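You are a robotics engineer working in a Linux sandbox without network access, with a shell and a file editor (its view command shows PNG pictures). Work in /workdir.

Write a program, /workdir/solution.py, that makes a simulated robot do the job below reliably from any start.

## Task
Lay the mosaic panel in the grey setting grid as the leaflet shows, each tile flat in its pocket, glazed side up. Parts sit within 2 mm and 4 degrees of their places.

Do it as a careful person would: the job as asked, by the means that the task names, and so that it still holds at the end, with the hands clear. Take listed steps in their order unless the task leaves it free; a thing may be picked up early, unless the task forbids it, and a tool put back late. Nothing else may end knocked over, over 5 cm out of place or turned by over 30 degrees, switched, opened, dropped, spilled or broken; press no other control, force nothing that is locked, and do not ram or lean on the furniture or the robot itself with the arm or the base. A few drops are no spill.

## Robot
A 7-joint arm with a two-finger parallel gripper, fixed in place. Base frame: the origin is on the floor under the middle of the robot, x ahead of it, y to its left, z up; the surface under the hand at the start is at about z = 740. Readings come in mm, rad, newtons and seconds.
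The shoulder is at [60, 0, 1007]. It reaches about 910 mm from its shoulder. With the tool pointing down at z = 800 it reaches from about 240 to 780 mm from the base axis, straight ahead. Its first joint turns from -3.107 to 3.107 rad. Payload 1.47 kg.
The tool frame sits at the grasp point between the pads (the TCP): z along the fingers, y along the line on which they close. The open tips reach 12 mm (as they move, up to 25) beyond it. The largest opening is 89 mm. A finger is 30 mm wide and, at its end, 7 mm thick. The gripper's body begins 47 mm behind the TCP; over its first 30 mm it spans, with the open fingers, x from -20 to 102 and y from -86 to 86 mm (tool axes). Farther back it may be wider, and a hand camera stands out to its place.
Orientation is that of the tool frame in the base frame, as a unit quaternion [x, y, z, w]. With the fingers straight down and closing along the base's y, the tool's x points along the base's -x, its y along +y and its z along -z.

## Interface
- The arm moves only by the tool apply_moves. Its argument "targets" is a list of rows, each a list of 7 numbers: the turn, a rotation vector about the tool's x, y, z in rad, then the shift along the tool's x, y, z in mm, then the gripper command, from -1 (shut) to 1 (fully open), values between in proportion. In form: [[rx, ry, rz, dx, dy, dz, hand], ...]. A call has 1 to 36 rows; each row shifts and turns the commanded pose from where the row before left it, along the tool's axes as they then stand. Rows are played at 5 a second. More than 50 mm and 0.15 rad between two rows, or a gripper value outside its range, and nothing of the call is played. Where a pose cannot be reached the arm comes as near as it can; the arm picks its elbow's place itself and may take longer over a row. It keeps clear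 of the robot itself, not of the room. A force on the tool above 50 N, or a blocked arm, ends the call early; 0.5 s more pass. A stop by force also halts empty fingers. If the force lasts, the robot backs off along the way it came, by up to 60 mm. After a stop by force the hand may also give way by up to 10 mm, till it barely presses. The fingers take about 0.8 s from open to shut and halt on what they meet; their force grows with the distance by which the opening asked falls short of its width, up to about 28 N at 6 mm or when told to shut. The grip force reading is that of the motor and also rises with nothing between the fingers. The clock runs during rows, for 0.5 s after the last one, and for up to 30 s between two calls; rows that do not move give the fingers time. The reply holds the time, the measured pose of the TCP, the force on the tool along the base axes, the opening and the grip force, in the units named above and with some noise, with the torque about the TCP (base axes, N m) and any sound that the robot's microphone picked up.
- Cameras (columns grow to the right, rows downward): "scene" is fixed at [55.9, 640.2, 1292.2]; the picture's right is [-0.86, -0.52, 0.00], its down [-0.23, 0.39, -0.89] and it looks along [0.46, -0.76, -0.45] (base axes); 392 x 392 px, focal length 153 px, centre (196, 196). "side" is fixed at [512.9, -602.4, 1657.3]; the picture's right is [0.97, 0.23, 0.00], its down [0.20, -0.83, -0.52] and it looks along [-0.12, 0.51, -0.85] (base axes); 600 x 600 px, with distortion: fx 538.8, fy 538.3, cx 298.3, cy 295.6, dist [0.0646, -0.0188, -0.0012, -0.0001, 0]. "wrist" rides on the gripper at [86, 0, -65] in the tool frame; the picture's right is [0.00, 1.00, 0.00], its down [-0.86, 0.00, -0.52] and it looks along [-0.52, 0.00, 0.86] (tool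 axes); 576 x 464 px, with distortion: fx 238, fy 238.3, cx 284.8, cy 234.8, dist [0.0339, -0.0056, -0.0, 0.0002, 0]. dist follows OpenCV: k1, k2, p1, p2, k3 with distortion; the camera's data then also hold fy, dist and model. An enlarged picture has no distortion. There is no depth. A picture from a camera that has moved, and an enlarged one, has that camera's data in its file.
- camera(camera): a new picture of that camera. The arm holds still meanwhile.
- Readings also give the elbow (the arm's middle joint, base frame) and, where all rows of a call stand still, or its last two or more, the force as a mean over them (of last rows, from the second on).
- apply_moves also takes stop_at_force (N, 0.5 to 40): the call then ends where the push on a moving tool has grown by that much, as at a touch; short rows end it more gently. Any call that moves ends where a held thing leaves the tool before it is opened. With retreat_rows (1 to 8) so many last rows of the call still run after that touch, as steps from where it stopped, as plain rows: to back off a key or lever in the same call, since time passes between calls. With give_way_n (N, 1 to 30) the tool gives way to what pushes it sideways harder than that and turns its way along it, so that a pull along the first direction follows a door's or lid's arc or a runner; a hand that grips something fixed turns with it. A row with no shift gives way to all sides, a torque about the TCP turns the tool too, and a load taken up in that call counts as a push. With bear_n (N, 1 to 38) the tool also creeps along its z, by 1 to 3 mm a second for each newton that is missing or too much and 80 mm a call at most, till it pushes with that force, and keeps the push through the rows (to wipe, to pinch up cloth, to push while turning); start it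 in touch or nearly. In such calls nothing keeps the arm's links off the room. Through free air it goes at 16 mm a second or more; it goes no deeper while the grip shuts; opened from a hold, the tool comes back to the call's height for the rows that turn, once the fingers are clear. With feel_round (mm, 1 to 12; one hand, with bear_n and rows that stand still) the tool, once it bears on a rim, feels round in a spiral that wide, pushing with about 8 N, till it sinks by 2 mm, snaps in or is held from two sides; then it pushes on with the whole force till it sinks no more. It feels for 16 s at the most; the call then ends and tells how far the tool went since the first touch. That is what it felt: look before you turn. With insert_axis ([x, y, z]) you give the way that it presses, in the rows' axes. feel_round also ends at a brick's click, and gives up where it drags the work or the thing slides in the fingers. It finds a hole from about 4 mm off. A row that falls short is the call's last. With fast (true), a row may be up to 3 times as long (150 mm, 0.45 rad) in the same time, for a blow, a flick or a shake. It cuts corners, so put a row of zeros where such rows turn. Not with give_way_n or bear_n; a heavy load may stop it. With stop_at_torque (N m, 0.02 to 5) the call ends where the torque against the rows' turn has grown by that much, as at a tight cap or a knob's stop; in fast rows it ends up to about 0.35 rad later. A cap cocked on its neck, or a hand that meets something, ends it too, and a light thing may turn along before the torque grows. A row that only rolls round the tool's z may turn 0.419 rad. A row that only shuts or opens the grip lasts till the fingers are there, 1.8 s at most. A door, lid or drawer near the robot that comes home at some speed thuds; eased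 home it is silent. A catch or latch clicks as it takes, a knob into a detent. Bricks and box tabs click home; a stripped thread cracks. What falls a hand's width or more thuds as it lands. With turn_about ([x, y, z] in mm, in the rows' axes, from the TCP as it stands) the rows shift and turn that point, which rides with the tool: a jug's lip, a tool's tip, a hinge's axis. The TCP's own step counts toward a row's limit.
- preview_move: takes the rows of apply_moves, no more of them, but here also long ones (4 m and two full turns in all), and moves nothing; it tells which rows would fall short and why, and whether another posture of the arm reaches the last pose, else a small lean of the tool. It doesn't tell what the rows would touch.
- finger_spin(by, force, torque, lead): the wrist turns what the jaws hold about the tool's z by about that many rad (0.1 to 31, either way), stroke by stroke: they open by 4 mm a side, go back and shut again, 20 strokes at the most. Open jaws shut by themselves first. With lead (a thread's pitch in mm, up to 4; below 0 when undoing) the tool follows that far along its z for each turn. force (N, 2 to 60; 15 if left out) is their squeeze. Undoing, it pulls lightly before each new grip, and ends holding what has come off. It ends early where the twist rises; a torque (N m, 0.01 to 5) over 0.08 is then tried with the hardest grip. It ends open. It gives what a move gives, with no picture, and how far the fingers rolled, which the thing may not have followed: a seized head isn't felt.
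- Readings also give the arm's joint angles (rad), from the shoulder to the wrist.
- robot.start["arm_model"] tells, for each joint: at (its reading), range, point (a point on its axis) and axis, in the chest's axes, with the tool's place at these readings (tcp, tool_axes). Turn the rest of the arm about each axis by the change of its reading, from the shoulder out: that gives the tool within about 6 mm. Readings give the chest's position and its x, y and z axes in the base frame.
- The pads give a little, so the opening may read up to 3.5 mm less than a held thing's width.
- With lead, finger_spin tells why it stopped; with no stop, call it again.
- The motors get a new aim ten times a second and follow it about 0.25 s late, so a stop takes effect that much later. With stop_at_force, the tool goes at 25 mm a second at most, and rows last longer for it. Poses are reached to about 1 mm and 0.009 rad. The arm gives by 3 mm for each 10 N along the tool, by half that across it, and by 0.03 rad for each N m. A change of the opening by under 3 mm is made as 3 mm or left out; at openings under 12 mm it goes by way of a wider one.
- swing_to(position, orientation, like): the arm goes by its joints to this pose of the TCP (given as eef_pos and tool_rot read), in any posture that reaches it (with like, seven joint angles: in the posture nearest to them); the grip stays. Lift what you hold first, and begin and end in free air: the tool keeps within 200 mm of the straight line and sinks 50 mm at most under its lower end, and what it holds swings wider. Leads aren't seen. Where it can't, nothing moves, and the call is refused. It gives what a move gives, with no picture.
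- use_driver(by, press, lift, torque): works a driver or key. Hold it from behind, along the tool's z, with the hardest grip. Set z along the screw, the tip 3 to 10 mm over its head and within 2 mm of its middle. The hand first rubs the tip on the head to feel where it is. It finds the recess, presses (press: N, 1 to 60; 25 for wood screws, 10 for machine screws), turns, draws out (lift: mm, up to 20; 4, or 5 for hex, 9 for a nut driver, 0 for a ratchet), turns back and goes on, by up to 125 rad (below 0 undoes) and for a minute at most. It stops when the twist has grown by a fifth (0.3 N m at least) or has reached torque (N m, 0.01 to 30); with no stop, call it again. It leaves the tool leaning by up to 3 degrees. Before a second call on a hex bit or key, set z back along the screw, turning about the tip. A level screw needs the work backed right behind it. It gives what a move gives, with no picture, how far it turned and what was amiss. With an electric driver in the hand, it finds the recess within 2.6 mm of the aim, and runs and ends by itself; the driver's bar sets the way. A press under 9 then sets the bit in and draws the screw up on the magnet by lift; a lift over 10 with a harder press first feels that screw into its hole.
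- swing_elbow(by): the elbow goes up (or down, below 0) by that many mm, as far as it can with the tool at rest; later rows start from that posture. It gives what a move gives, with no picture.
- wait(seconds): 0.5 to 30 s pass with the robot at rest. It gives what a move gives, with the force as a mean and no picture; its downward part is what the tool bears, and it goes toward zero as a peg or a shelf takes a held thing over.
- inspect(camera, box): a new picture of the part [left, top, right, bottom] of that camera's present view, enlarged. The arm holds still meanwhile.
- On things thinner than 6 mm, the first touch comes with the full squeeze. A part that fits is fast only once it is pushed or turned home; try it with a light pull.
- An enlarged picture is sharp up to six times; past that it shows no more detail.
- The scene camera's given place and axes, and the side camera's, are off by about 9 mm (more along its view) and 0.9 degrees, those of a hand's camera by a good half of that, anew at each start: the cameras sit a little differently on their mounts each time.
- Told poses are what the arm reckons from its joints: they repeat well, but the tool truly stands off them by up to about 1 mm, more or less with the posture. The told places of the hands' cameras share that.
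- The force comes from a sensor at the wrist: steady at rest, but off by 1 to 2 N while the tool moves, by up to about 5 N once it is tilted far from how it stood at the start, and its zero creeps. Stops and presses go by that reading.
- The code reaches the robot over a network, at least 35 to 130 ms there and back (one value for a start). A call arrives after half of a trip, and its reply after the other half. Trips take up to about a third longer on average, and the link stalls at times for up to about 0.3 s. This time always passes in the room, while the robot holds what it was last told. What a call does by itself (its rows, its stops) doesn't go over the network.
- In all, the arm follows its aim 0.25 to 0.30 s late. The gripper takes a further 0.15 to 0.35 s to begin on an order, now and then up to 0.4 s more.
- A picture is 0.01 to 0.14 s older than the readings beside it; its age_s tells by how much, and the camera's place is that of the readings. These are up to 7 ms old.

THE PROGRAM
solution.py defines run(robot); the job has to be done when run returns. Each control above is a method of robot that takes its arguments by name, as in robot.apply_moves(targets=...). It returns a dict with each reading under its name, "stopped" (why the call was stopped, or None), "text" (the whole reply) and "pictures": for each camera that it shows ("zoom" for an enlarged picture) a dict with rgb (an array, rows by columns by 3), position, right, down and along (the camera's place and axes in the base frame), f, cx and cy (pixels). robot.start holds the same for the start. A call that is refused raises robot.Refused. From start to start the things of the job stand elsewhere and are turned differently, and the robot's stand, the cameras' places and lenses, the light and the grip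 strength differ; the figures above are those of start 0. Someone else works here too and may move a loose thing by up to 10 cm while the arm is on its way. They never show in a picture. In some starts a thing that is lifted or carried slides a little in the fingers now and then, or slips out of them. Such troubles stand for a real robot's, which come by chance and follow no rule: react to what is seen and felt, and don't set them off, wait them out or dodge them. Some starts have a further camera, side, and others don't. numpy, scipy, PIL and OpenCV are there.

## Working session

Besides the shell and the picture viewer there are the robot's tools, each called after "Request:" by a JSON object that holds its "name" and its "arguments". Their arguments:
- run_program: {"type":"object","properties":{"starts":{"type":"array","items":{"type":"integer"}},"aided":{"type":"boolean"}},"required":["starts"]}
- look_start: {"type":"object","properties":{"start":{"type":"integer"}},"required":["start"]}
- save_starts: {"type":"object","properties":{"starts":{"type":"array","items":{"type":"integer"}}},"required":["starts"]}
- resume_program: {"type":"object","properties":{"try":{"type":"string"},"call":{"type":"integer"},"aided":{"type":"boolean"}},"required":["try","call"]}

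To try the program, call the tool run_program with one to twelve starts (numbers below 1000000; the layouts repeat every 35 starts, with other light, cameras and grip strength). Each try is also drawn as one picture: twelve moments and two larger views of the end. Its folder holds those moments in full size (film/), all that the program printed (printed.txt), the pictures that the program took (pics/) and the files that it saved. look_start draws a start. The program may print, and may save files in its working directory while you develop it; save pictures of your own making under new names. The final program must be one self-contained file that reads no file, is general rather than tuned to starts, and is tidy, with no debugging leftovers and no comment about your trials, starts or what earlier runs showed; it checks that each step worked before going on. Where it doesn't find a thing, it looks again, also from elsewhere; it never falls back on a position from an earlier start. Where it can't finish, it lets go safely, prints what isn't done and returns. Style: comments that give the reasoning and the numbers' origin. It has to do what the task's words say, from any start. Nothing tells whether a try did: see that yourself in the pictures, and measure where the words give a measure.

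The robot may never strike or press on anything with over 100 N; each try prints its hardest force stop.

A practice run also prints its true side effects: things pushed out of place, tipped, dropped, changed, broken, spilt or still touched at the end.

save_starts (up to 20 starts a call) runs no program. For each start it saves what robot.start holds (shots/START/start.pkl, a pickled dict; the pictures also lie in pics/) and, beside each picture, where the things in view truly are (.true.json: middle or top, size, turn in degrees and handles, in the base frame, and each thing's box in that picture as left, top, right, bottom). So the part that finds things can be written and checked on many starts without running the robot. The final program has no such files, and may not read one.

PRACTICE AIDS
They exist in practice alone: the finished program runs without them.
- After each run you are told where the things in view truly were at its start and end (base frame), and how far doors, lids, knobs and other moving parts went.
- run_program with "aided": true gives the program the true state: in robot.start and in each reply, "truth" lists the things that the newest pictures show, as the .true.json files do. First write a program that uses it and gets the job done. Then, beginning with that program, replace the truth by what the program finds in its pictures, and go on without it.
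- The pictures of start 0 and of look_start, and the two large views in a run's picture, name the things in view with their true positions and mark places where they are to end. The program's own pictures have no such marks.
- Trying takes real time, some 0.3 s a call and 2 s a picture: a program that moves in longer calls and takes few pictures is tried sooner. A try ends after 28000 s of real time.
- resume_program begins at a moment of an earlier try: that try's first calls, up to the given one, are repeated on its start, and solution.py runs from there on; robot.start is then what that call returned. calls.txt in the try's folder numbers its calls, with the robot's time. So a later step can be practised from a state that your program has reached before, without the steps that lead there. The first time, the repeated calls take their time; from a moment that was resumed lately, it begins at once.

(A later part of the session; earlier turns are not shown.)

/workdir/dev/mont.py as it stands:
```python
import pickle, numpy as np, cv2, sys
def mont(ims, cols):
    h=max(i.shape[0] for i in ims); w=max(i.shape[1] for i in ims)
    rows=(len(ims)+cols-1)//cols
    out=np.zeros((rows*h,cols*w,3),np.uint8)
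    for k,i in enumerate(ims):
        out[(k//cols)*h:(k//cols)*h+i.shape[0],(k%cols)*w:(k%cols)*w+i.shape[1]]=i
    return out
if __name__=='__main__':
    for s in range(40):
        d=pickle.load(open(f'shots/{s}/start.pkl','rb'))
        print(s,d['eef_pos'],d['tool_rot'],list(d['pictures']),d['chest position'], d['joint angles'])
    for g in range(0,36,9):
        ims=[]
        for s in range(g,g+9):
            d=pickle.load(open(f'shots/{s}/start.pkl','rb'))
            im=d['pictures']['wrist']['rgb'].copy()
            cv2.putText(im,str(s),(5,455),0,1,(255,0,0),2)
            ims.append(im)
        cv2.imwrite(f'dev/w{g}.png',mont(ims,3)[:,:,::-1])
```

```bash
cd /workdir/runs/009_start0 && ls | head -5; ls | wc -l; cut -c1-230 log.txt | head -130; tail -1 log.txt
```

```text
calls.txt
film
film.png
log.txt
ov_008_find.jpg
392
   0.0 #0 . at P(449.7 109.3 1003.0 y3.140 l0.000) err  w 88.70 F [0.00 0.00 0.00] elb 1247 q7 -2.33 NOT-ARRIVED 
   1.4 #1 . at P(449.4 108.7 1130.1 y3.140 l0.000) err [-0.30 -0.60 0.10] w 88.70 F [0.30 0.00 -0.30] elb 1264 q7 -2.40  
   4.8 #2 . at P(535.7 65.5 1129.7 y0.134 l0.346) err [0.14 0.37 -0.30] w 88.70 F [0.60 1.00 0.40] elb 1304 q7 0.01  
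   4.8 #3 picture V1
   6.3 #5 . at P(464.9 2.0 1059.9 y0.002 l0.407) err [-0.55 0.25 -0.10] w 88.70 F [0.70 0.90 0.10] elb 1282 q7 0.04  
   6.3 #6 picture V2
   6.3 #6 board Board(687 15 y-1.545)
   9.4 #8 . at P(445.3 1.3 852.7 y-0.004 l-0.002) err [-0.15 -0.45 0.70] w 88.70 F [0.00 0.10 0.10] elb 1304 q7 0.01  
   9.4 #9 picture V3
  12.7 #11 . at P(445.4 1.7 852.5 y1.572 l0.000) err [-0.05 -0.05 0.50] w 88.70 F [-0.10 0.10 0.00] elb 1304 q7 -1.55  
  12.7 #12 picture V4
  13.7 #14 . at P(425.5 1.4 801.9 y1.571 l0.000) err [0.05 -0.35 -0.10] w 88.70 F [0.00 0.10 0.00] elb 1301 q7 -1.56  
  13.7 #15 picture V5
  19.4 #17 . at P(495.6 1.9 801.6 y-1.574 l0.001) err [0.15 0.15 -0.40] w 88.70 F [-0.30 0.00 0.00] elb 1286 q7 1.52  
  19.4 #18 picture V6
  20.6 #20 . at P(445.5 2.1 852.4 y-1.572 l0.001) err [0.05 0.35 0.40] w 88.70 F [0.10 0.30 -0.10] elb 1304 q7 1.61  
  20.6 #21 picture V7
  20.6 #21 calibrate ([4.54 2.67 11.98 -0.66 -2.09 -2.93], B(464.78 -1.08 752.00 y-1.5763))
  20.6 #21 board Board(678 13 y-1.550)
  20.6 #21 > survey
  25.7 #23  . at P(355.2 259.9 1059.7 y-0.001 l0.702) err [-1.02 0.38 -0.30] w 88.70 F [1.50 1.40 0.50] elb 1274 q7 1.24  
  25.7 #24  picture V8
  25.7 #24  tiles V8 12 (T(white 49x49 368.5 214.8 746.1 y1.348 t0.000), T(blue 49x23 380.0 308.8 746.0 y1.623 t0.000), T(blue 49x23 470.3 212.1 746.0 y1.416 t0.000), T(white 49x23 446.8 356.0 746.0 y1.859 t0.000), T(grey 49x23 49
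  28.2 #26  . at P(404.7 -1.3 1059.5 y-0.007 l0.551) err [-0.08 -0.55 -0.50] w 88.70 F [1.10 1.30 0.40] elb 1196 q7 0.53  
  28.2 #27  picture V9
  28.2 #27  tiles V9 16 (T(white 49x49 333.0 -51.6 746.0 y1.363 t0.000))
  31.4 #29  . at P(353.7 -260.1 1060.0 y0.001 l0.700) err [0.35 0.37 0.00] w 88.70 F [1.50 1.40 0.60] elb 1087 q7 -0.11  
  31.4 #30  picture V10
  31.4 #30  tiles V10 11 (T(blue 49x49 407.3 -252.9 746.0 y0.178 t0.000), T(white 49x23 351.2 -180.7 746.0 y1.250 t0.000))
  31.4 #30 < survey = None
  31.4 #30 SURVEYED 21 lacking {} (T(white 49x49 368.5 214.8 746.1 y1.348 t0.000), T(grey 49x23 472.4 448.5 746.0 y1.795 t0.000), T(green 101x23 343.0 -412.8 746.0 y0.192 t0.000), T(green 101x23 583.9 215.0 746.0 y2.513 t0.000), T
  31.4 #30 > lay the green 101 x 23 tile at column 1, row 1
  31.4 #30  > pick T(green 101x23 343.0 -412.8 746.0 y0.192 t0.000) G(P(343.0 -412.8 773.4 y0.192 l0.000) 101/23 open 35)
  33.7 #32   . at P(343.0 -413.3 830.4 y0.192 l0.002) err [-0.01 -0.54 0.40] w 35.40 F [0.00 0.20 0.20] elb 1135 q7 -0.43  
  33.7 #33   picture V11
  33.7 #33   tiles V11 2 (T(green 101x23 344.2 -415.5 745.7 y0.188 t0.000), T(grey 49x23 416.8 -474.1 746.0 y3.133 t0.000))
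  35.8 #34   . at P(343.5 -415.9 787.9 y0.182 l-0.004) err [-0.68 -0.38 0.54] w 35.40 F [0.20 0.40 0.20] elb 1121 q7 -0.40  
  37.4 #35   . at P(344.0 -416.2 774.0 y0.184 l0.000) err [-0.18 -0.68 0.64] w 35.40 F [0.00 -0.10 0.20] elb 1115 q7 -0.39  
  38.5 #36   . at P(344.0 -416.2 774.0 y0.184 l0.000) err [-0.18 -0.68 0.64] w 35.40 F [0.00 0.00 0.10] elb 1115 q7 -0.39  
  39.7 #37   . at P(344.1 -416.0 774.0 y0.184 l0.000) err [-0.08 -0.48 0.64] w 35.40 F [-0.10 0.20 0.10] elb 1116 q7 -0.39  
  41.0 #38   . at P(344.1 -416.0 774.0 y0.190 l-0.000) err [-0.06 -0.32 0.43] w 23.10 F [-0.10 0.20 0.10] elb 1116 q7 -0.40  
  42.2 #39   . at P(344.4 -415.1 807.6 y0.190 l0.000) err [0.30 0.90 -0.40] w 23.10 F [0.00 0.10 -0.50] elb 1130 q7 -0.42  
  42.2 #39  < pick = T(green 101x23 0.2 -0.0 28.3 y0.000 t0.000)
  42.2 #39  > place the green 101 x 23 tile at column 1, row 1 T(green 101x23 0.2 -0.0 28.3 y0.000 t0.000)
  46.5 #41   . at P(529.0 77.7 807.1 y1.565 l0.004) err [-1.21 1.32 -0.90] w 23.10 F [0.40 0.20 -0.50] elb 1124 q7 -0.62  
  47.3 #42   . at P(529.7 76.3 798.2 y1.565 l0.003) err [-0.51 -0.08 0.14] w 23.10 F [0.00 0.20 -0.20] elb 1121 q7 -0.62  
  47.3 #43   picture V12
  47.3 #43   fit (V12) T(green 101x23 530.2 76.4 771.4 y1.566 t0.025) share 1.00 d [-0.13 -0.40 1.46] r [0.18 -2.23 0.12]
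  47.3 #43   refit 10 [-0.42 0.51 0.43] yaw -0.7
  48.9 #44   . at P(529.1 77.3 791.3 y1.565 l-0.024) err [-0.24 -0.33 0.49] w 23.10 F [0.10 0.00 -0.30] elb 1122 q7 -0.60  
  50.1 #45   . at P(529.1 77.4 790.8 y1.565 l-0.024) err [-0.24 -0.23 -0.01] w 23.10 F [0.20 0.00 -0.30] elb 1122 q7 -0.60  
  50.1 #46   picture V13
  50.1 #46   fit (V13) T(green 101x23 529.7 78.8 764.4 y1.572 t0.030) share 1.00 d [2.03 -0.20 0.46] r [0.08 2.75 0.58]
  50.1 #46   refit 8 [-0.58 0.42 0.14] yaw -0.5
  51.3 #47   . at P(528.9 75.0 790.3 y1.557 l0.006) err [-0.06 0.22 0.02] w 23.10 F [-0.30 0.40 1.60] elb 1119 q7 -0.61  
  51.3 #48   picture V14
  51.3 #48   fit (V14) T(green 101x23 529.5 78.6 764.2 y1.567 t0.009) share 1.00 d [1.42 0.00 0.15] r [-0.01 0.91 0.37]
  51.3 #48   refit 8 [0.10 0.37 0.41] yaw -0.1
  53.3 #49   . at P(529.1 73.1 790.7 y1.559 l0.004) err [-0.55 0.02 0.02] w 23.10 F [0.80 0.60 2.30] elb 1119 q7 -0.61  
  54.5 #50   . at P(529.6 73.4 791.1 y1.559 l0.014) err [-0.05 0.32 0.42] w 23.10 F [0.70 0.60 2.20] elb 1118 q7 -0.62  
  54.5 #51   picture V15
  54.5 #51   fit (V15) T(green 101x23 530.7 79.4 766.0 y1.563 t0.029) share 0.75 d [2.16 -0.35 0.98] r [0.18 -2.87 -0.70]
  54.5 #51   refit 5 [-0.48 0.33 0.25] yaw -0.6
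  55.7 #52   . at P(528.3 71.4 789.9 y1.562 l-0.010) err [-0.42 -0.20 -0.62] w 22.80 F [0.10 -0.10 0.60] elb 1122 q7 -0.61  
  55.7 #53   picture V16
  55.7 #53   fit (V16) T(green 101x23 529.5 79.3 765.8 y1.561 t0.021) share 0.75 d [2.47 -0.16 1.20] r [0.11 -1.57 -0.49]
  55.7 #53   refit 5 [-0.28 0.35 0.20] yaw -0.3
  57.0 #54   . at P(529.3 69.3 790.3 y1.557 l-0.028) err [0.50 -0.23 -0.40] w 23.10 F [2.60 0.10 0.40] elb 1124 q7 -0.60  
  58.1 #55   . at P(528.6 69.4 789.7 y1.568 l-0.027) err [-0.20 -0.13 -1.00] w 23.10 F [0.60 -0.20 0.30] elb 1124 q7 -0.61  
  59.3 #56   . at P(528.5 69.3 790.8 y1.569 l-0.028) err [-0.30 -0.23 0.10] w 23.10 F [0.40 -0.10 -0.10] elb 1125 q7 -0.62  
  59.3 #57   picture V17
  59.3 #57   fit (V17) T(green 101x23 529.7 79.5 766.6 y1.564 t0.009) share 0.74 d [2.73 -0.14 0.01] r [0.06 0.33 -0.39]
  59.3 #57   refit 6 [-0.21 0.54 0.26] yaw -0.2
  60.5 #58   . at P(528.5 66.7 790.1 y1.569 l-0.027) err [-0.26 -0.21 -0.61] w 23.10 F [0.30 0.00 0.10] elb 1124 q7 -0.62  
  62.0 #59   . at P(528.5 66.6 790.1 y1.569 l-0.027) err [-0.17 -0.24 -0.41] w 27.90 F [0.00 0.00 0.30] elb 1124 q7 -0.62  
  62.8 #60   . at P(527.8 66.5 824.6 y1.568 l-0.027) err [-0.70 -0.10 -0.40] w 27.90 F [0.10 -0.10 0.00] elb 1134 q7 -0.64  
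  62.8 #60  < place = True
  62.8 #61  picture V18
  62.8 #61   fit (V18) T(green 101x23 529.9 80.0 759.8 y-1.581 t0.029) share 0.72 d [-3.42 -0.31 1.84] r [-0.34 2.87 -0.47]
  62.8 #61  < inspect the green 101 x 23 tile at column 1, row 1 (V18) = (T(green 101x23 529.9 80.0 759.8 y-1.581 t0.029), False)
  62.8 #61 < lay = None
  62.8 #61 > lay the white 49 x 23 tile at column 5, row 1
  62.8 #61  > pick T(white 49x23 448.4 356.3 746.0 y1.862 t0.000) G(P(448.4 356.3 773.4 y1.862 l0.000) 49/23 open 35)
  65.0 #63   . at P(449.4 356.0 829.2 y1.857 l-0.008) err [0.96 -0.34 -0.80] w 35.40 F [0.70 -0.10 0.20] elb 1130 q7 -0.41  
  65.0 #64   picture V19
  65.0 #64   tiles V19 3 (T(white 49x23 446.2 355.0 746.2 y1.858 t0.000))
  67.2 #65   . at P(445.7 355.3 788.3 y1.860 l0.000) err [-0.53 0.34 0.94] w 35.40 F [0.10 0.00 0.20] elb 1114 q7 -0.39  
  68.7 #66   . at P(446.0 355.8 773.6 y1.860 l0.000) err [-0.23 0.84 0.24] w 35.40 F [0.10 0.20 0.30] elb 1108 q7 -0.38  
  69.9 #67   . at P(446.1 355.7 773.7 y1.860 l0.000) err [-0.13 0.74 0.34] w 35.40 F [0.00 0.10 0.30] elb 1108 q7 -0.38  
  71.0 #68   . at P(446.3 355.5 773.3 y1.860 l0.000) err [0.07 0.54 -0.06] w 35.40 F [-0.10 0.20 0.30] elb 1108 q7 -0.38  
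  72.2 #69   . at P(446.4 355.5 773.4 y1.860 l0.000) err [0.15 0.36 0.06] w 23.10 F [0.00 0.20 0.60] elb 1108 q7 -0.38  
  73.4 #70   . at P(445.8 355.3 808.0 y1.860 l0.000) err [-0.60 -0.20 0.00] w 23.10 F [0.20 0.10 -0.20] elb 1119 q7 -0.39  
  73.4 #70  < pick = T(white 49x23 -0.5 -0.0 27.3 y0.000 t0.000)
  73.4 #70  > place the white 49 x 23 tile at column 5, row 1 T(white 49x23 -0.5 -0.0 27.3 y0.000 t0.000)
  76.6 #72   . at P(530.2 -0.8 807.2 y1.568 l0.001) err [0.42 0.17 -0.80] w 22.80 F [0.30 0.00 -0.10] elb 1126 q7 -0.78  
  77.3 #73   . at P(530.0 -1.0 801.5 y1.568 l0.006) err [0.22 -0.03 3.44] w 22.80 F [-1.20 -1.70 7.90] elb 1123 q7 -0.78  
  77.3 #74   picture V20
  77.3 #74   fit (V20) T(white 49x23 530.2 -1.9 774.0 y1.568 t0.016) share 1.00 d [-0.63 0.00 -0.24] r [-0.02 2.02 -0.04]
  77.3 #74   refit 12 [0.12 0.43 0.25] yaw -0.2
  78.7 #75   . at P(530.8 -0.5 801.4 y1.562 l0.017) err [0.91 -0.04 10.80] w 22.80 F [-0.40 -0.20 2.50] elb 1122 q7 -0.78 NOT-ARRIVED STOP stopped in row 4: the force on the tool changed by as much as was asked; the commanded pose
  79.9 #76   . at P(530.5 -1.1 799.8 y1.568 l0.030) err [0.61 -0.64 9.20] w 22.80 F [-2.00 -2.70 16.90] elb 1120 q7 -0.79 NOT-ARRIVED 
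  79.9 #77   picture V21
  79.9 #77   fit (V21) T(white 49x23 530.5 -2.2 771.8 y1.568 t0.018) share 1.00 d [-0.80 0.00 -0.46] r [0.02 -0.87 -0.00]
  79.9 #77   refit 11 [0.08 0.28 0.23] yaw 0.3
  81.5 #78   . at P(531.1 -1.4 797.5 y1.568 l0.023) err [1.21 -1.82 7.04] w 22.80 F [-0.30 0.30 2.40] elb 1121 q7 -0.79 NOT-ARRIVED STOP stopped in row 5: the force on the tool changed by as much as was asked; the commanded pose n
  82.7 #79   . at P(531.7 -1.4 796.0 y1.565 l0.014) err [1.81 -1.82 5.54] w 22.80 F [-2.10 -3.70 12.40] elb 1122 q7 -0.78 NOT-ARRIVED 
  82.7 #80   picture V22
  82.7 #80   fit (V22) T(white 49x23 531.8 -4.1 767.6 y1.565 t0.087) share 1.00 d [-1.23 -0.00 -0.46] r [0.03 -8.45 0.02]
  82.7 #80   refit 12 [0.04 0.39 0.31] yaw 0.0
  84.1 #81   . at P(531.9 0.8 797.8 y1.557 l-0.038) err [2.05 -3.35 6.41] w 22.80 F [0.00 -0.30 2.70] elb 1131 q7 -0.74 NOT-ARRIVED STOP stopped in row 4: the force on the tool changed by as much as was asked; the commanded pose n
  85.3 #82   . at P(532.0 3.6 797.8 y1.567 l-0.068) err [2.15 -0.55 6.41] w 22.80 F [-0.20 -3.70 14.10] elb 1135 q7 -0.73 NOT-ARRIVED 
  85.3 #83   picture V23
  85.3 #83   fit (V23) T(white 49x23 532.1 -1.3 770.0 y1.567 t0.020) share 1.00 d [0.15 0.00 0.30] r [0.02 -1.40 0.02]
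  85.3 #83   refit 12 [0.05 0.45 0.12] yaw 0.4
  86.2 #84   . at P(532.9 2.9 798.5 y1.569 l-0.071) err [3.00 -1.55 7.12] w 22.80 F [-0.60 -0.60 3.50] elb 1135 q7 -0.74 NOT-ARRIVED STOP stopped in row 2: the force on the tool changed by as much as was asked; the commanded pose 
  87.4 #85   . at P(533.2 3.3 798.2 y1.567 l-0.089) err [3.30 -1.15 6.82] w 22.80 F [-0.90 -3.80 17.60] elb 1138 q7 -0.72 NOT-ARRIVED 
  87.4 #86   picture V24
  87.4 #86   fit (V24) T(white 49x23 533.2 -2.2 770.5 y1.566 t0.010) share 0.97 d [0.00 0.00 -0.05] r [-0.01 -1.17 -0.02]
  87.4 #86   refit 13 [0.02 0.21 0.03] yaw 0.5
  89.2 #87   . at P(532.7 3.6 796.0 y1.561 l-0.090) err [2.83 -0.93 4.55] w 22.80 F [0.10 -0.10 1.30] elb 1138 q7 -0.72 NOT-ARRIVED STOP stopped in row 5: the force on the tool changed by as much as was asked; the commanded pose n
  90.4 #88   . at P(531.3 4.3 796.0 y1.568 l-0.096) err [1.43 -0.23 4.55] w 22.80 F [-0.70 -2.00 9.40] elb 1139 q7 -0.72 NOT-ARRIVED 
  90.4 #89   picture V25
  90.4 #89   fit (V25) T(white 49x23 531.4 -2.8 768.2 y1.568 t0.053) share 1.00 d [-1.39 -0.00 -0.06] r [0.04 -5.04 0.02]
  90.4 #89   refit 10 [-0.17 0.09 0.17] yaw 0.5
  91.6 #90   . at P(531.8 6.6 796.5 y1.564 l-0.146) err [2.10 -0.59 4.33] w 22.80 F [-0.90 -4.10 17.70] elb 1145 q7 -0.68 NOT-ARRIVED 
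  93.6 #91   . at P(531.7 6.6 796.7 y1.564 l-0.146) err [-0.10 0.00 0.20] w 27.90 F [0.40 -0.40 0.40] elb 1146 q7 -0.69  
  94.4 #92   . at P(528.5 7.8 816.0 y1.565 l-0.150) err [-3.20 1.20 -9.00] w 27.90 F [0.30 -0.30 0.40] elb 1155 q7 -0.70 NOT-ARRIVED 
  94.4 #92  < place = True
  94.4 #93  picture V26
  94.4 #93   fit (V26) T(white 49x23 531.5 -0.6 757.5 y-1.575 t0.014) share 0.50 d [-0.89 1.67 -0.54] r [-0.34 1.36 0.09]
1260.1 #1487 END real 2575 s
```

View /workdir/runs/009_start0/film.png

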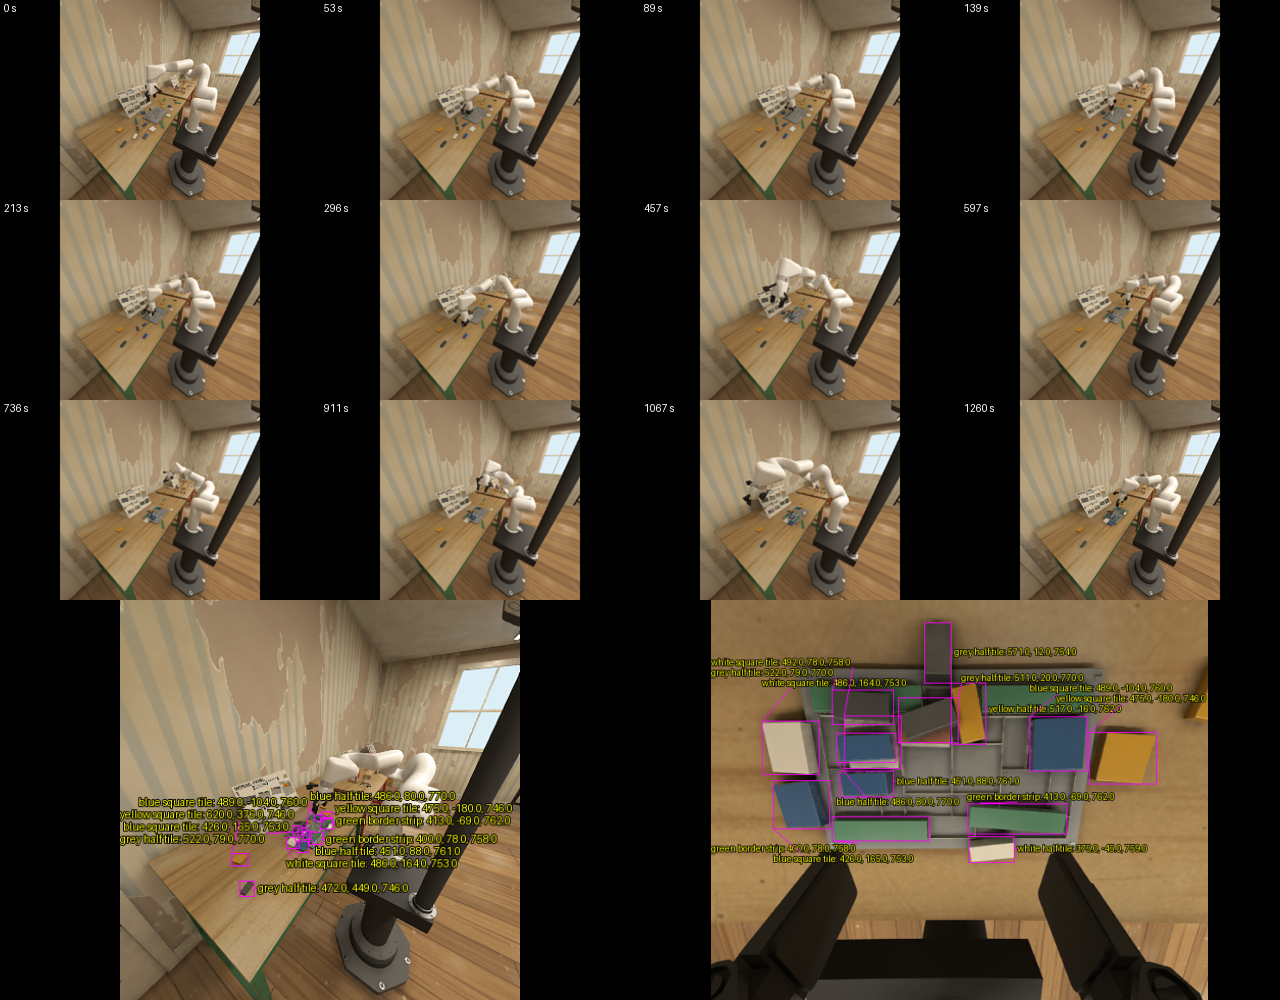

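```bash
cd /workdir && cat > dev/ov.py <<'EOF'
import sys; sys.path.insert(0,'dev')
from mont import *
import glob
# usage: ov.py rundir cols n1,n2,... [scale]
d=sys.argv[1]; cols=int(sys.argv[2]); sel=sys.argv[3]
ns=range(*map(int,sel.split(':'))) if ':' in sel else list(map(int,sel.split(',')))
ims=[cv2.imread(f) for n in ns for f in sorted(glob.glob(d+'/ov_%03d_*.jpg'%n))]
m=mont(ims,cols)
if len(sys.argv)>4: m=cv2.resize(m,None,fx=float(sys.argv[4]),fy=float(sys.argv[4]),interpolation=cv2.INTER_AREA)
cv2.imwrite('dev/a.png',m)
EOF
python3 dev/ov.py runs/009_start0 3 12,13,14,17,18,20; ls runs/009_start0/pics | head -30; head -60 runs/009_start0/calls.txt | cut -c1-150 | tail -20
```

```text
000_scene.json
000_scene.png
000_side.json
000_side.png
000_wrist.json
000_wrist.png
003_wrist.json
003_wrist.png
007_wrist.json
007_wrist.png
010_zoom.json
010_zoom.png
014_zoom.json
014_zoom.png
017_zoom.json
017_zoom.png
021_zoom.json
021_zoom.png
024_zoom.json
024_zoom.png
028_wrist.json
028_wrist.png
031_wrist.json
031_wrist.png
035_wrist.json
035_wrist.png
038_wrist.json
038_wrist.png
050_zoom.json
050_zoom.png
41 46.5 s apply_moves
42 47.3 s apply_moves
43 47.3 s inspect
44 48.9 s apply_moves
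45 50.1 s apply_moves
46 50.1 s inspect
47 51.3 s apply_moves
48 51.4 s inspect
49 53.3 s apply_moves
50 54.5 s apply_moves
51 54.5 s inspect
52 55.7 s apply_moves
53 55.8 s inspect
54 57.0 s apply_moves
55 58.1 s apply_moves
56 59.3 s apply_moves
57 59.3 s inspect
58 60.5 s apply_moves
59 62.0 s apply_moves
60 62.8 s apply_moves
```

View /workdir/dev/a.png

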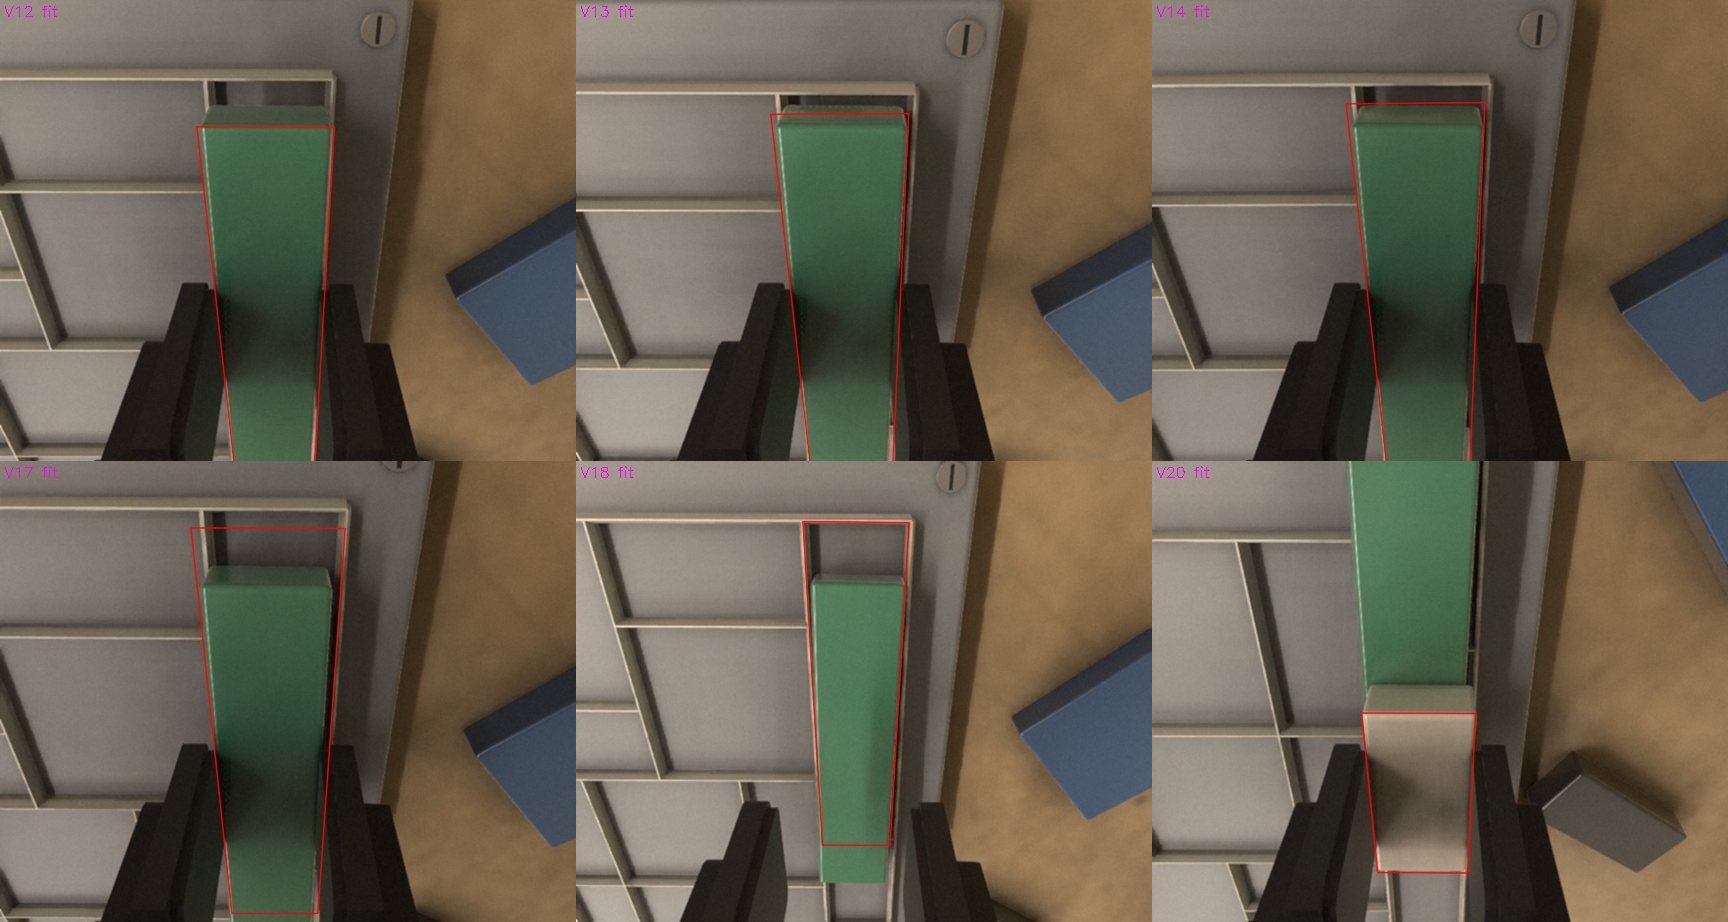

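```bash
cd /workdir && grep -n -A4 "> place" runs/009_start0/log.txt | grep -E "place|picture" | cut -c1-120 | head -60; grep -n "plan_slide\|touch\|< slide" runs/009_start0/log.txt | cut -c1-220 | head -20; grep -c CANNOT runs/009_start0/log.txt; grep -c TRAVEL-F runs/009_start0/log.txt
```

```text
44:  42.2 #39  > place the green 101 x 23 tile at column 1, row 1 T(green 101x23 0.2 -0.0 28.3 y0.000 t0.000)
47-  47.3 #43   picture V12
94:  73.4 #70  > place the white 49 x 23 tile at column 5, row 1 T(white 49x23 -0.5 -0.0 27.3 y0.000 t0.000)
97-  77.3 #74   picture V20
143: 103.6 #100  > place the green 101 x 23 tile at column 7, row 1 T(green 101x23 0.0 -0.0 27.4 y0.000 t0.000)
146- 107.2 #104   picture V28
199: 135.5 #135  > place the yellow 49 x 23 tile at column 1, row 2 T(yellow 49x23 -0.0 0.0 27.0 y0.000 t0.000)
202- 138.8 #137  < place = False
285: 188.6 #197  > place the white 49 x 49 tile at column 2, row 2 T(white 49x49 -0.5 0.0 25.0 y0.000 t0.000)
288- 190.9 #199  < place = False
302: 202.3 #209  > place the white 49 x 49 tile at column 2, row 2 T(white 49x49 0.4 0.0 25.0 y0.000 t0.000)
305- 205.2 #213   picture V57
352: 232.0 #240  > place the grey 49 x 23 tile at column 4, row 2 T(grey 49x23 0.0 0.0 27.0 y0.000 t0.000)
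355- 234.4 #242  < place = False
370: 246.0 #253  > place the grey 49 x 23 tile at column 4, row 2 T(grey 49x23 -0.0 -0.0 26.7 y0.000 t0.000)
373- 249.2 #257   picture V67
401: 265.9 #275  > place the grey 49 x 23 tile at column 4, row 2 T(grey 49x23 -0.4 -0.0 27.5 y0.000 t0.000)
404- 270.8 #279   picture V70
454: 299.1 #309  > place the blue 49 x 23 tile at column 6, row 2 T(blue 49x23 0.5 -0.0 27.6 y0.000 t0.000)
457- 301.4 #311  < place = False
474: 315.4 #324  > place the blue 49 x 23 tile at column 6, row 2 T(blue 49x23 0.3 -0.0 27.8 y0.000 t0.000)
477- 317.9 #326  < place = False
798: 561.2 #591  > place the blue 49 x 49 tile at column 9, row 2 T(blue 49x49 -0.1 -0.0 24.9 y0.000 t0.000)
801- 564.3 #595   picture V160
1008: 590.7 #718  > place the blue 49 x 49 tile at column 1, row 4 T(blue 49x49 -0.3 0.0 25.2 y0.000 t0.000)
1011- 592.0 #720  < place = False
1027: 605.3 #732  > place the blue 49 x 49 tile at column 1, row 4 T(blue 49x49 0.2 0.0 25.5 y0.000 t0.000)
1030- 609.1 #736   picture V170
1628: 956.5 #1184  > place the green 101 x 23 tile at column 1, row 6 T(green 101x23 -0.2 -0.0 27.3 y0.000 t0.000)
1631- 961.6 #1188   picture V298
1662: 979.2 #1205  > place the white 49 x 23 tile at column 5, row 6 T(white 49x23 0.1 -0.0 27.4 y0.000 t0.000)
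1665- 981.1 #1207  < place = False
1951:1235.9 #1460  > place the green 101 x 23 tile at column 7, row 6 T(green 101x23 0.1 0.0 27.7 y0.000 t0.000)
1954-1238.7 #1464   picture V386
175
42
```

```bash
cd /workdir && L=runs/009_start0/log.txt; sed -n '196,215p;283,292p;350,358p;452,460p;474,480p' $L | cut -c1-260; grep -n -B1 -A3 CANNOT $L | cut -c1-200 | head -30; python3 dev/ov.py runs/009_start0 3 57,67,70,160,170,298
```

```text
 134.3 #134   . at P(613.0 -310.2 772.9 y0.303 l0.000) err [-0.07 0.25 -0.24] w 22.80 F [0.00 0.10 0.60] elb 1098 q7 -0.29  
 135.5 #135   . at P(613.0 -310.4 807.8 y0.303 l0.000) err [0.00 -0.20 -0.20] w 22.80 F [-0.10 0.10 -0.10] elb 1112 q7 -0.30  
 135.5 #135  < pick = T(yellow 49x23 -0.0 0.0 27.0 y0.000 t0.000)
 135.5 #135  > place the yellow 49 x 23 tile at column 1, row 2 T(yellow 49x23 -0.0 0.0 27.0 y0.000 t0.000)
 138.8 #137   . at P(524.2 5.2 820.9 y0.048 l-0.001) err [32.75 -110.57 12.90] w 23.50 F [0.30 -3.00 3.30] elb 1207 q7 0.67 NOT-ARRIVED STOP stopped in row 14: the force on the tool passed its limit at 56 N (the readings are from after the stop); the commanded
 138.8 #137   TRAVEL-FAILED P(491.5 115.8 808.0 y-0.006 l0.000)
 138.8 #137  < place = False
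 139.7 #138  . at P(524.4 5.7 828.6 y0.048 l0.002) err [0.20 0.50 -1.40] w 23.50 F [-0.10 0.00 -0.20] elb 1203 q7 0.63  
 141.4 #139  . at P(524.5 5.7 828.7 y0.048 l0.002) err [0.23 0.33 -0.83] w 88.70 F [-0.10 0.00 0.00] elb 1203 q7 0.63  
 141.4 #140  picture V37
 141.4 #140  tiles V37 1 ()
 141.4 #140  > survey
 144.2 #142   . at P(356.6 260.6 1060.0 y-0.006 l0.696) err [0.38 1.08 0.00] w 88.70 F [1.60 0.90 0.70] elb 1267 q7 1.53  
 144.2 #143   picture V38
 144.2 #143   tiles V38 9 (T(white 49x49 368.8 214.8 746.1 y2.921 t0.000), T(blue 49x23 380.3 308.8 746.0 y1.623 t0.000), T(blue 49x23 470.8 212.1 746.0 y1.414 t0.000), T(grey 49x23 492.7 283.7 746.0 y2.537 t0.000))
 146.4 #145   . at P(404.7 -1.5 1059.4 y-0.006 l0.549) err [-0.08 -0.75 -0.60] w 88.70 F [1.20 0.90 0.90] elb 1109 q7 0.85  
 146.4 #146   picture V39
 146.4 #146   tiles V39 12 (T(white 49x49 333.0 -51.9 746.0 y1.360 t0.000))
 149.0 #148   . at P(353.2 -260.2 1060.4 y-0.011 l0.696) err [-0.15 0.27 0.40] w 88.70 F [1.30 1.40 0.70] elb 996 q7 0.08  
 149.0 #149   picture V40
 188.6 #197   . at P(334.2 -52.5 808.0 y-0.210 l-0.000) err [-0.40 0.20 0.00] w 49.00 F [-0.10 0.10 -0.50] elb 1128 q7 0.89  
 188.6 #197  < pick = T(white 49x49 -0.5 0.0 25.0 y0.000 t0.000)
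 188.6 #197  > place the white 49 x 49 tile at column 2, row 2 T(white 49x49 -0.5 0.0 25.0 y0.000 t0.000)
 190.9 #199   . at P(491.3 77.3 806.8 y-0.004 l-0.004) err [-0.38 0.53 -1.20] w 37.10 F [-0.10 0.00 0.00] elb 1142 q7 0.99 NOT-ARRIVED STOP stopped in row 7: the held thing left the tool; the commanded pose is now the measured one
 190.9 #199   TRAVEL-FAILED P(491.7 76.8 808.0 y-0.006 l0.000)
 190.9 #199  < place = False
 191.4 #200  . at P(491.6 77.4 812.9 y-0.004 l0.000) err [0.30 0.10 -17.10] w 0.00 F [0.30 0.00 0.20] elb 1144 q7 0.98 NOT-ARRIVED STOP stopped in row 1: the held thing left the tool; the commanded pose is now the measured one
 193.2 #201  . at P(491.4 77.0 812.8 y-0.006 l0.000) err [-0.20 -0.40 -0.10] w 88.70 F [0.10 0.10 0.20] elb 1144 q7 0.98  
 193.2 #202  picture V55
 193.2 #202  tiles V55 1 ()
 232.0 #240   . at P(590.3 -41.8 807.7 y-0.624 l-0.001) err [-0.50 -0.40 -0.30] w 23.10 F [0.30 0.10 -0.20] elb 1146 q7 1.22  
 232.0 #240  < pick = T(grey 49x23 0.0 0.0 27.0 y0.000 t0.000)
 232.0 #240  > place the grey 49 x 23 tile at column 4, row 2 T(grey 49x23 0.0 0.0 27.0 y0.000 t0.000)
 234.4 #242   . at P(505.9 24.6 812.1 y-1.579 l0.004) err [1.98 -0.14 4.10] w 23.10 F [2.40 -1.80 9.60] elb 1205 q7 2.33 NOT-ARRIVED 
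 234.4 #242   TRAVEL-FAILED P(503.9 24.7 808.0 y-1.576 l0.000)
 234.4 #242  < place = False
 235.2 #243  . at P(504.0 25.1 825.6 y-1.582 l-0.007) err [-1.90 0.50 -4.40] w 23.10 F [0.30 0.30 -0.30] elb 1208 q7 2.30 NOT-ARRIVED 
 237.0 #244  . at P(504.0 25.1 825.5 y-1.579 l-0.007) err [0.00 0.00 -0.10] w 88.70 F [0.20 0.20 0.30] elb 1208 q7 2.30  
 237.0 #245  picture V65
 299.1 #309   . at P(470.5 211.5 808.0 y1.407 l0.000) err [-0.20 0.10 0.00] w 22.80 F [0.10 0.20 -0.10] elb 1139 q7 -0.15  
 299.1 #309  < pick = T(blue 49x23 0.5 -0.0 27.6 y0.000 t0.000)
 299.1 #309  > place the blue 49 x 23 tile at column 6, row 2 T(blue 49x23 0.5 -0.0 27.6 y0.000 t0.000)
 301.4 #311   . at P(503.9 -28.1 807.1 y1.565 l0.001) err [0.27 -0.35 -0.90] w 0.00 F [-0.30 0.30 0.50] elb 1123 q7 -0.81 NOT-ARRIVED STOP stopped in row 9: the held thing left the tool; the commanded pose is now the measured one
 301.4 #311   TRAVEL-FAILED P(503.6 -27.7 808.0 y1.565 l0.000)
 301.4 #311  < place = False
 302.2 #312  . at P(503.5 -28.2 829.8 y1.565 l0.000) err [-0.40 -0.10 -0.20] w 0.00 F [0.00 0.30 0.30] elb 1132 q7 -0.82  
 304.0 #313  . at P(504.2 -28.2 830.1 y1.565 l-0.000) err [0.43 -0.07 0.17] w 88.70 F [0.00 0.30 0.40] elb 1132 q7 -0.83  
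 304.0 #314  picture V78
 315.4 #324  > place the blue 49 x 23 tile at column 6, row 2 T(blue 49x23 0.3 -0.0 27.8 y0.000 t0.000)
 317.9 #326   . at P(474.2 49.5 808.0 y1.576 l0.001) err [-29.44 77.10 0.00] w 0.00 F [0.10 0.30 0.20] elb 1144 q7 -0.63 NOT-ARRIVED STOP stopped in row 10: the held thing left the tool; the commanded pose is now the measured one
 317.9 #326   TRAVEL-FAILED P(503.6 -27.6 808.0 y1.565 l0.000)
 317.9 #326  < place = False
 318.7 #327  . at P(473.8 49.1 829.8 y1.576 l-0.000) err [-0.40 -0.40 -0.20] w 0.00 F [0.10 0.40 0.10] elb 1152 q7 -0.65  
 320.4 #328  . at P(473.9 49.2 829.8 y1.576 l-0.000) err [-0.17 -0.17 -0.13] w 88.70 F [0.10 0.20 0.30] elb 1152 q7 -0.65  
 320.4 #329  picture V80
383- 254.3 #262  > pick T(grey 49x23 472.0 450.4 746.0 y1.797 t0.000) G(P(472.0 450.4 773.4 y1.797 l0.000) 49/23 open 35)
384: 254.3 #263   CANNOT (P(472.0 450.4 830.0 y1.797 l0.000))
385: 254.3 #264   CANNOT (P(503.7 25.2 817.5 y-1.579 l0.011), P(472.0 450.4 830.0 y1.797 l0.000))
386: 254.3 #265   CANNOT (P(472.0 450.4 830.0 y1.797 l0.000), P(472.0 450.4 830.0 y1.797 l0.000))
387: 254.3 #266   CANNOT (P(503.7 25.2 817.5 y-1.579 l0.011), P(472.0 450.4 830.0 y1.797 l0.000), P(472.0 450.4 830.0 y1.797 l0.000))
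388: 254.3 #267   CANNOT (P(503.7 25.2 817.5 y-1.579 l0.011), P(503.7 25.2 817.5 y-1.579 l0.000), P(438.0 413.2 830.0 y1.797 l0.000), P(472.0 450.4 830.0 y1.797 l0.000), P(472.0 450.4 830.0 y1.797 l0.
389- 254.3 #267   TRAVEL-FAILED P(472.0 450.4 830.0 y1.797 l0.000)
390- 254.3 #267  < pick = None
391- 254.3 #267  > pick T(grey 49x23 418.6 -473.8 746.0 y3.140 t0.000) G(P(418.6 -473.8 773.4 y6.281 l0.000) 49/23 open 35)
--
734- 547.6 #551  > pick T(grey 49x23 472.1 449.4 746.0 y1.806 t0.000) G(P(472.1 449.4 773.4 y1.806 l0.000) 49/23 open 35)
735: 547.6 #552   CANNOT (P(472.1 449.4 830.0 y1.806 l0.000))
736: 547.6 #553   CANNOT (P(552.6 8.5 830.3 y0.036 l0.006), P(472.1 449.4 830.0 y1.806 l0.000))
737: 547.6 #554   CANNOT (P(472.1 449.4 830.0 y1.806 l0.000), P(472.1 449.4 830.0 y1.806 l0.000))
738: 547.6 #555   CANNOT (P(552.6 8.5 830.3 y0.036 l0.006), P(472.1 449.4 830.0 y1.806 l0.000), P(472.1 449.4 830.0 y1.806 l0.000))
739: 547.6 #556   CANNOT (P(552.6 8.5 830.3 y0.036 l0.006), P(552.6 8.5 830.3 y0.036 l0.000), P(438.5 412.7 830.0 y1.806 l0.000), P(472.1 449.4 830.0 y1.806 l0.000), P(472.1 449.4 830.0 y1.806 l0.000)
740- 547.6 #556   TRAVEL-FAILED P(472.1 449.4 830.0 y1.806 l0.000)
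741- 547.6 #556  < pick = None
742- 547.6 #556  > pick T(grey 49x23 569.4 8.9 746.0 y0.037 t0.000) G(P(575.4 9.1 773.4 y0.037 l0.000) 49/23 open 35)
--
747- 548.7 #559  > pick T(grey 49x23 472.1 449.4 746.0 y1.806 t0.000) G(P(472.1 449.4 773.4 y1.806 l0.000) 49/23 open 35)
748: 548.7 #560   CANNOT (P(472.1 449.4 830.0 y1.806 l0.000))
749: 548.7 #561   CANNOT (P(552.6 8.5 830.4 y0.036 l-0.002), P(472.1 449.4 830.0 y1.806 l0.000))
750: 548.7 #562   CANNOT (P(472.1 449.4 830.0 y1.806 l0.000), P(472.1 449.4 830.0 y1.806 l0.000))
751: 548.7 #563   CANNOT (P(552.6 8.5 830.4 y0.036 l-0.002), P(472.1 449.4 830.0 y1.806 l0.000), P(472.1 449.4 830.0 y1.806 l0.000))
752: 548.7 #564   CANNOT (P(552.6 8.5 830.4 y0.036 l-0.002), P(552.6 8.5 830.4 y0.036 l0.000), P(438.5 412.7 830.0 y1.806 l0.000), P(472.1 449.4 830.0 y1.806 l0.000), P(472.1 449.4 830.0 y1.806 l0.000
753- 548.7 #564   TRAVEL-FAILED P(472.1 449.4 830.0 y1.806 l0.000)
754- 548.7 #564  < pick = None
755- 548.7 #564  > pick T(grey 49x23 569.4 8.9 746.0 y0.037 t0.000) G(P(575.4 9.1 773.4 y0.037 l0.000) 49/23 open 35)
--
```

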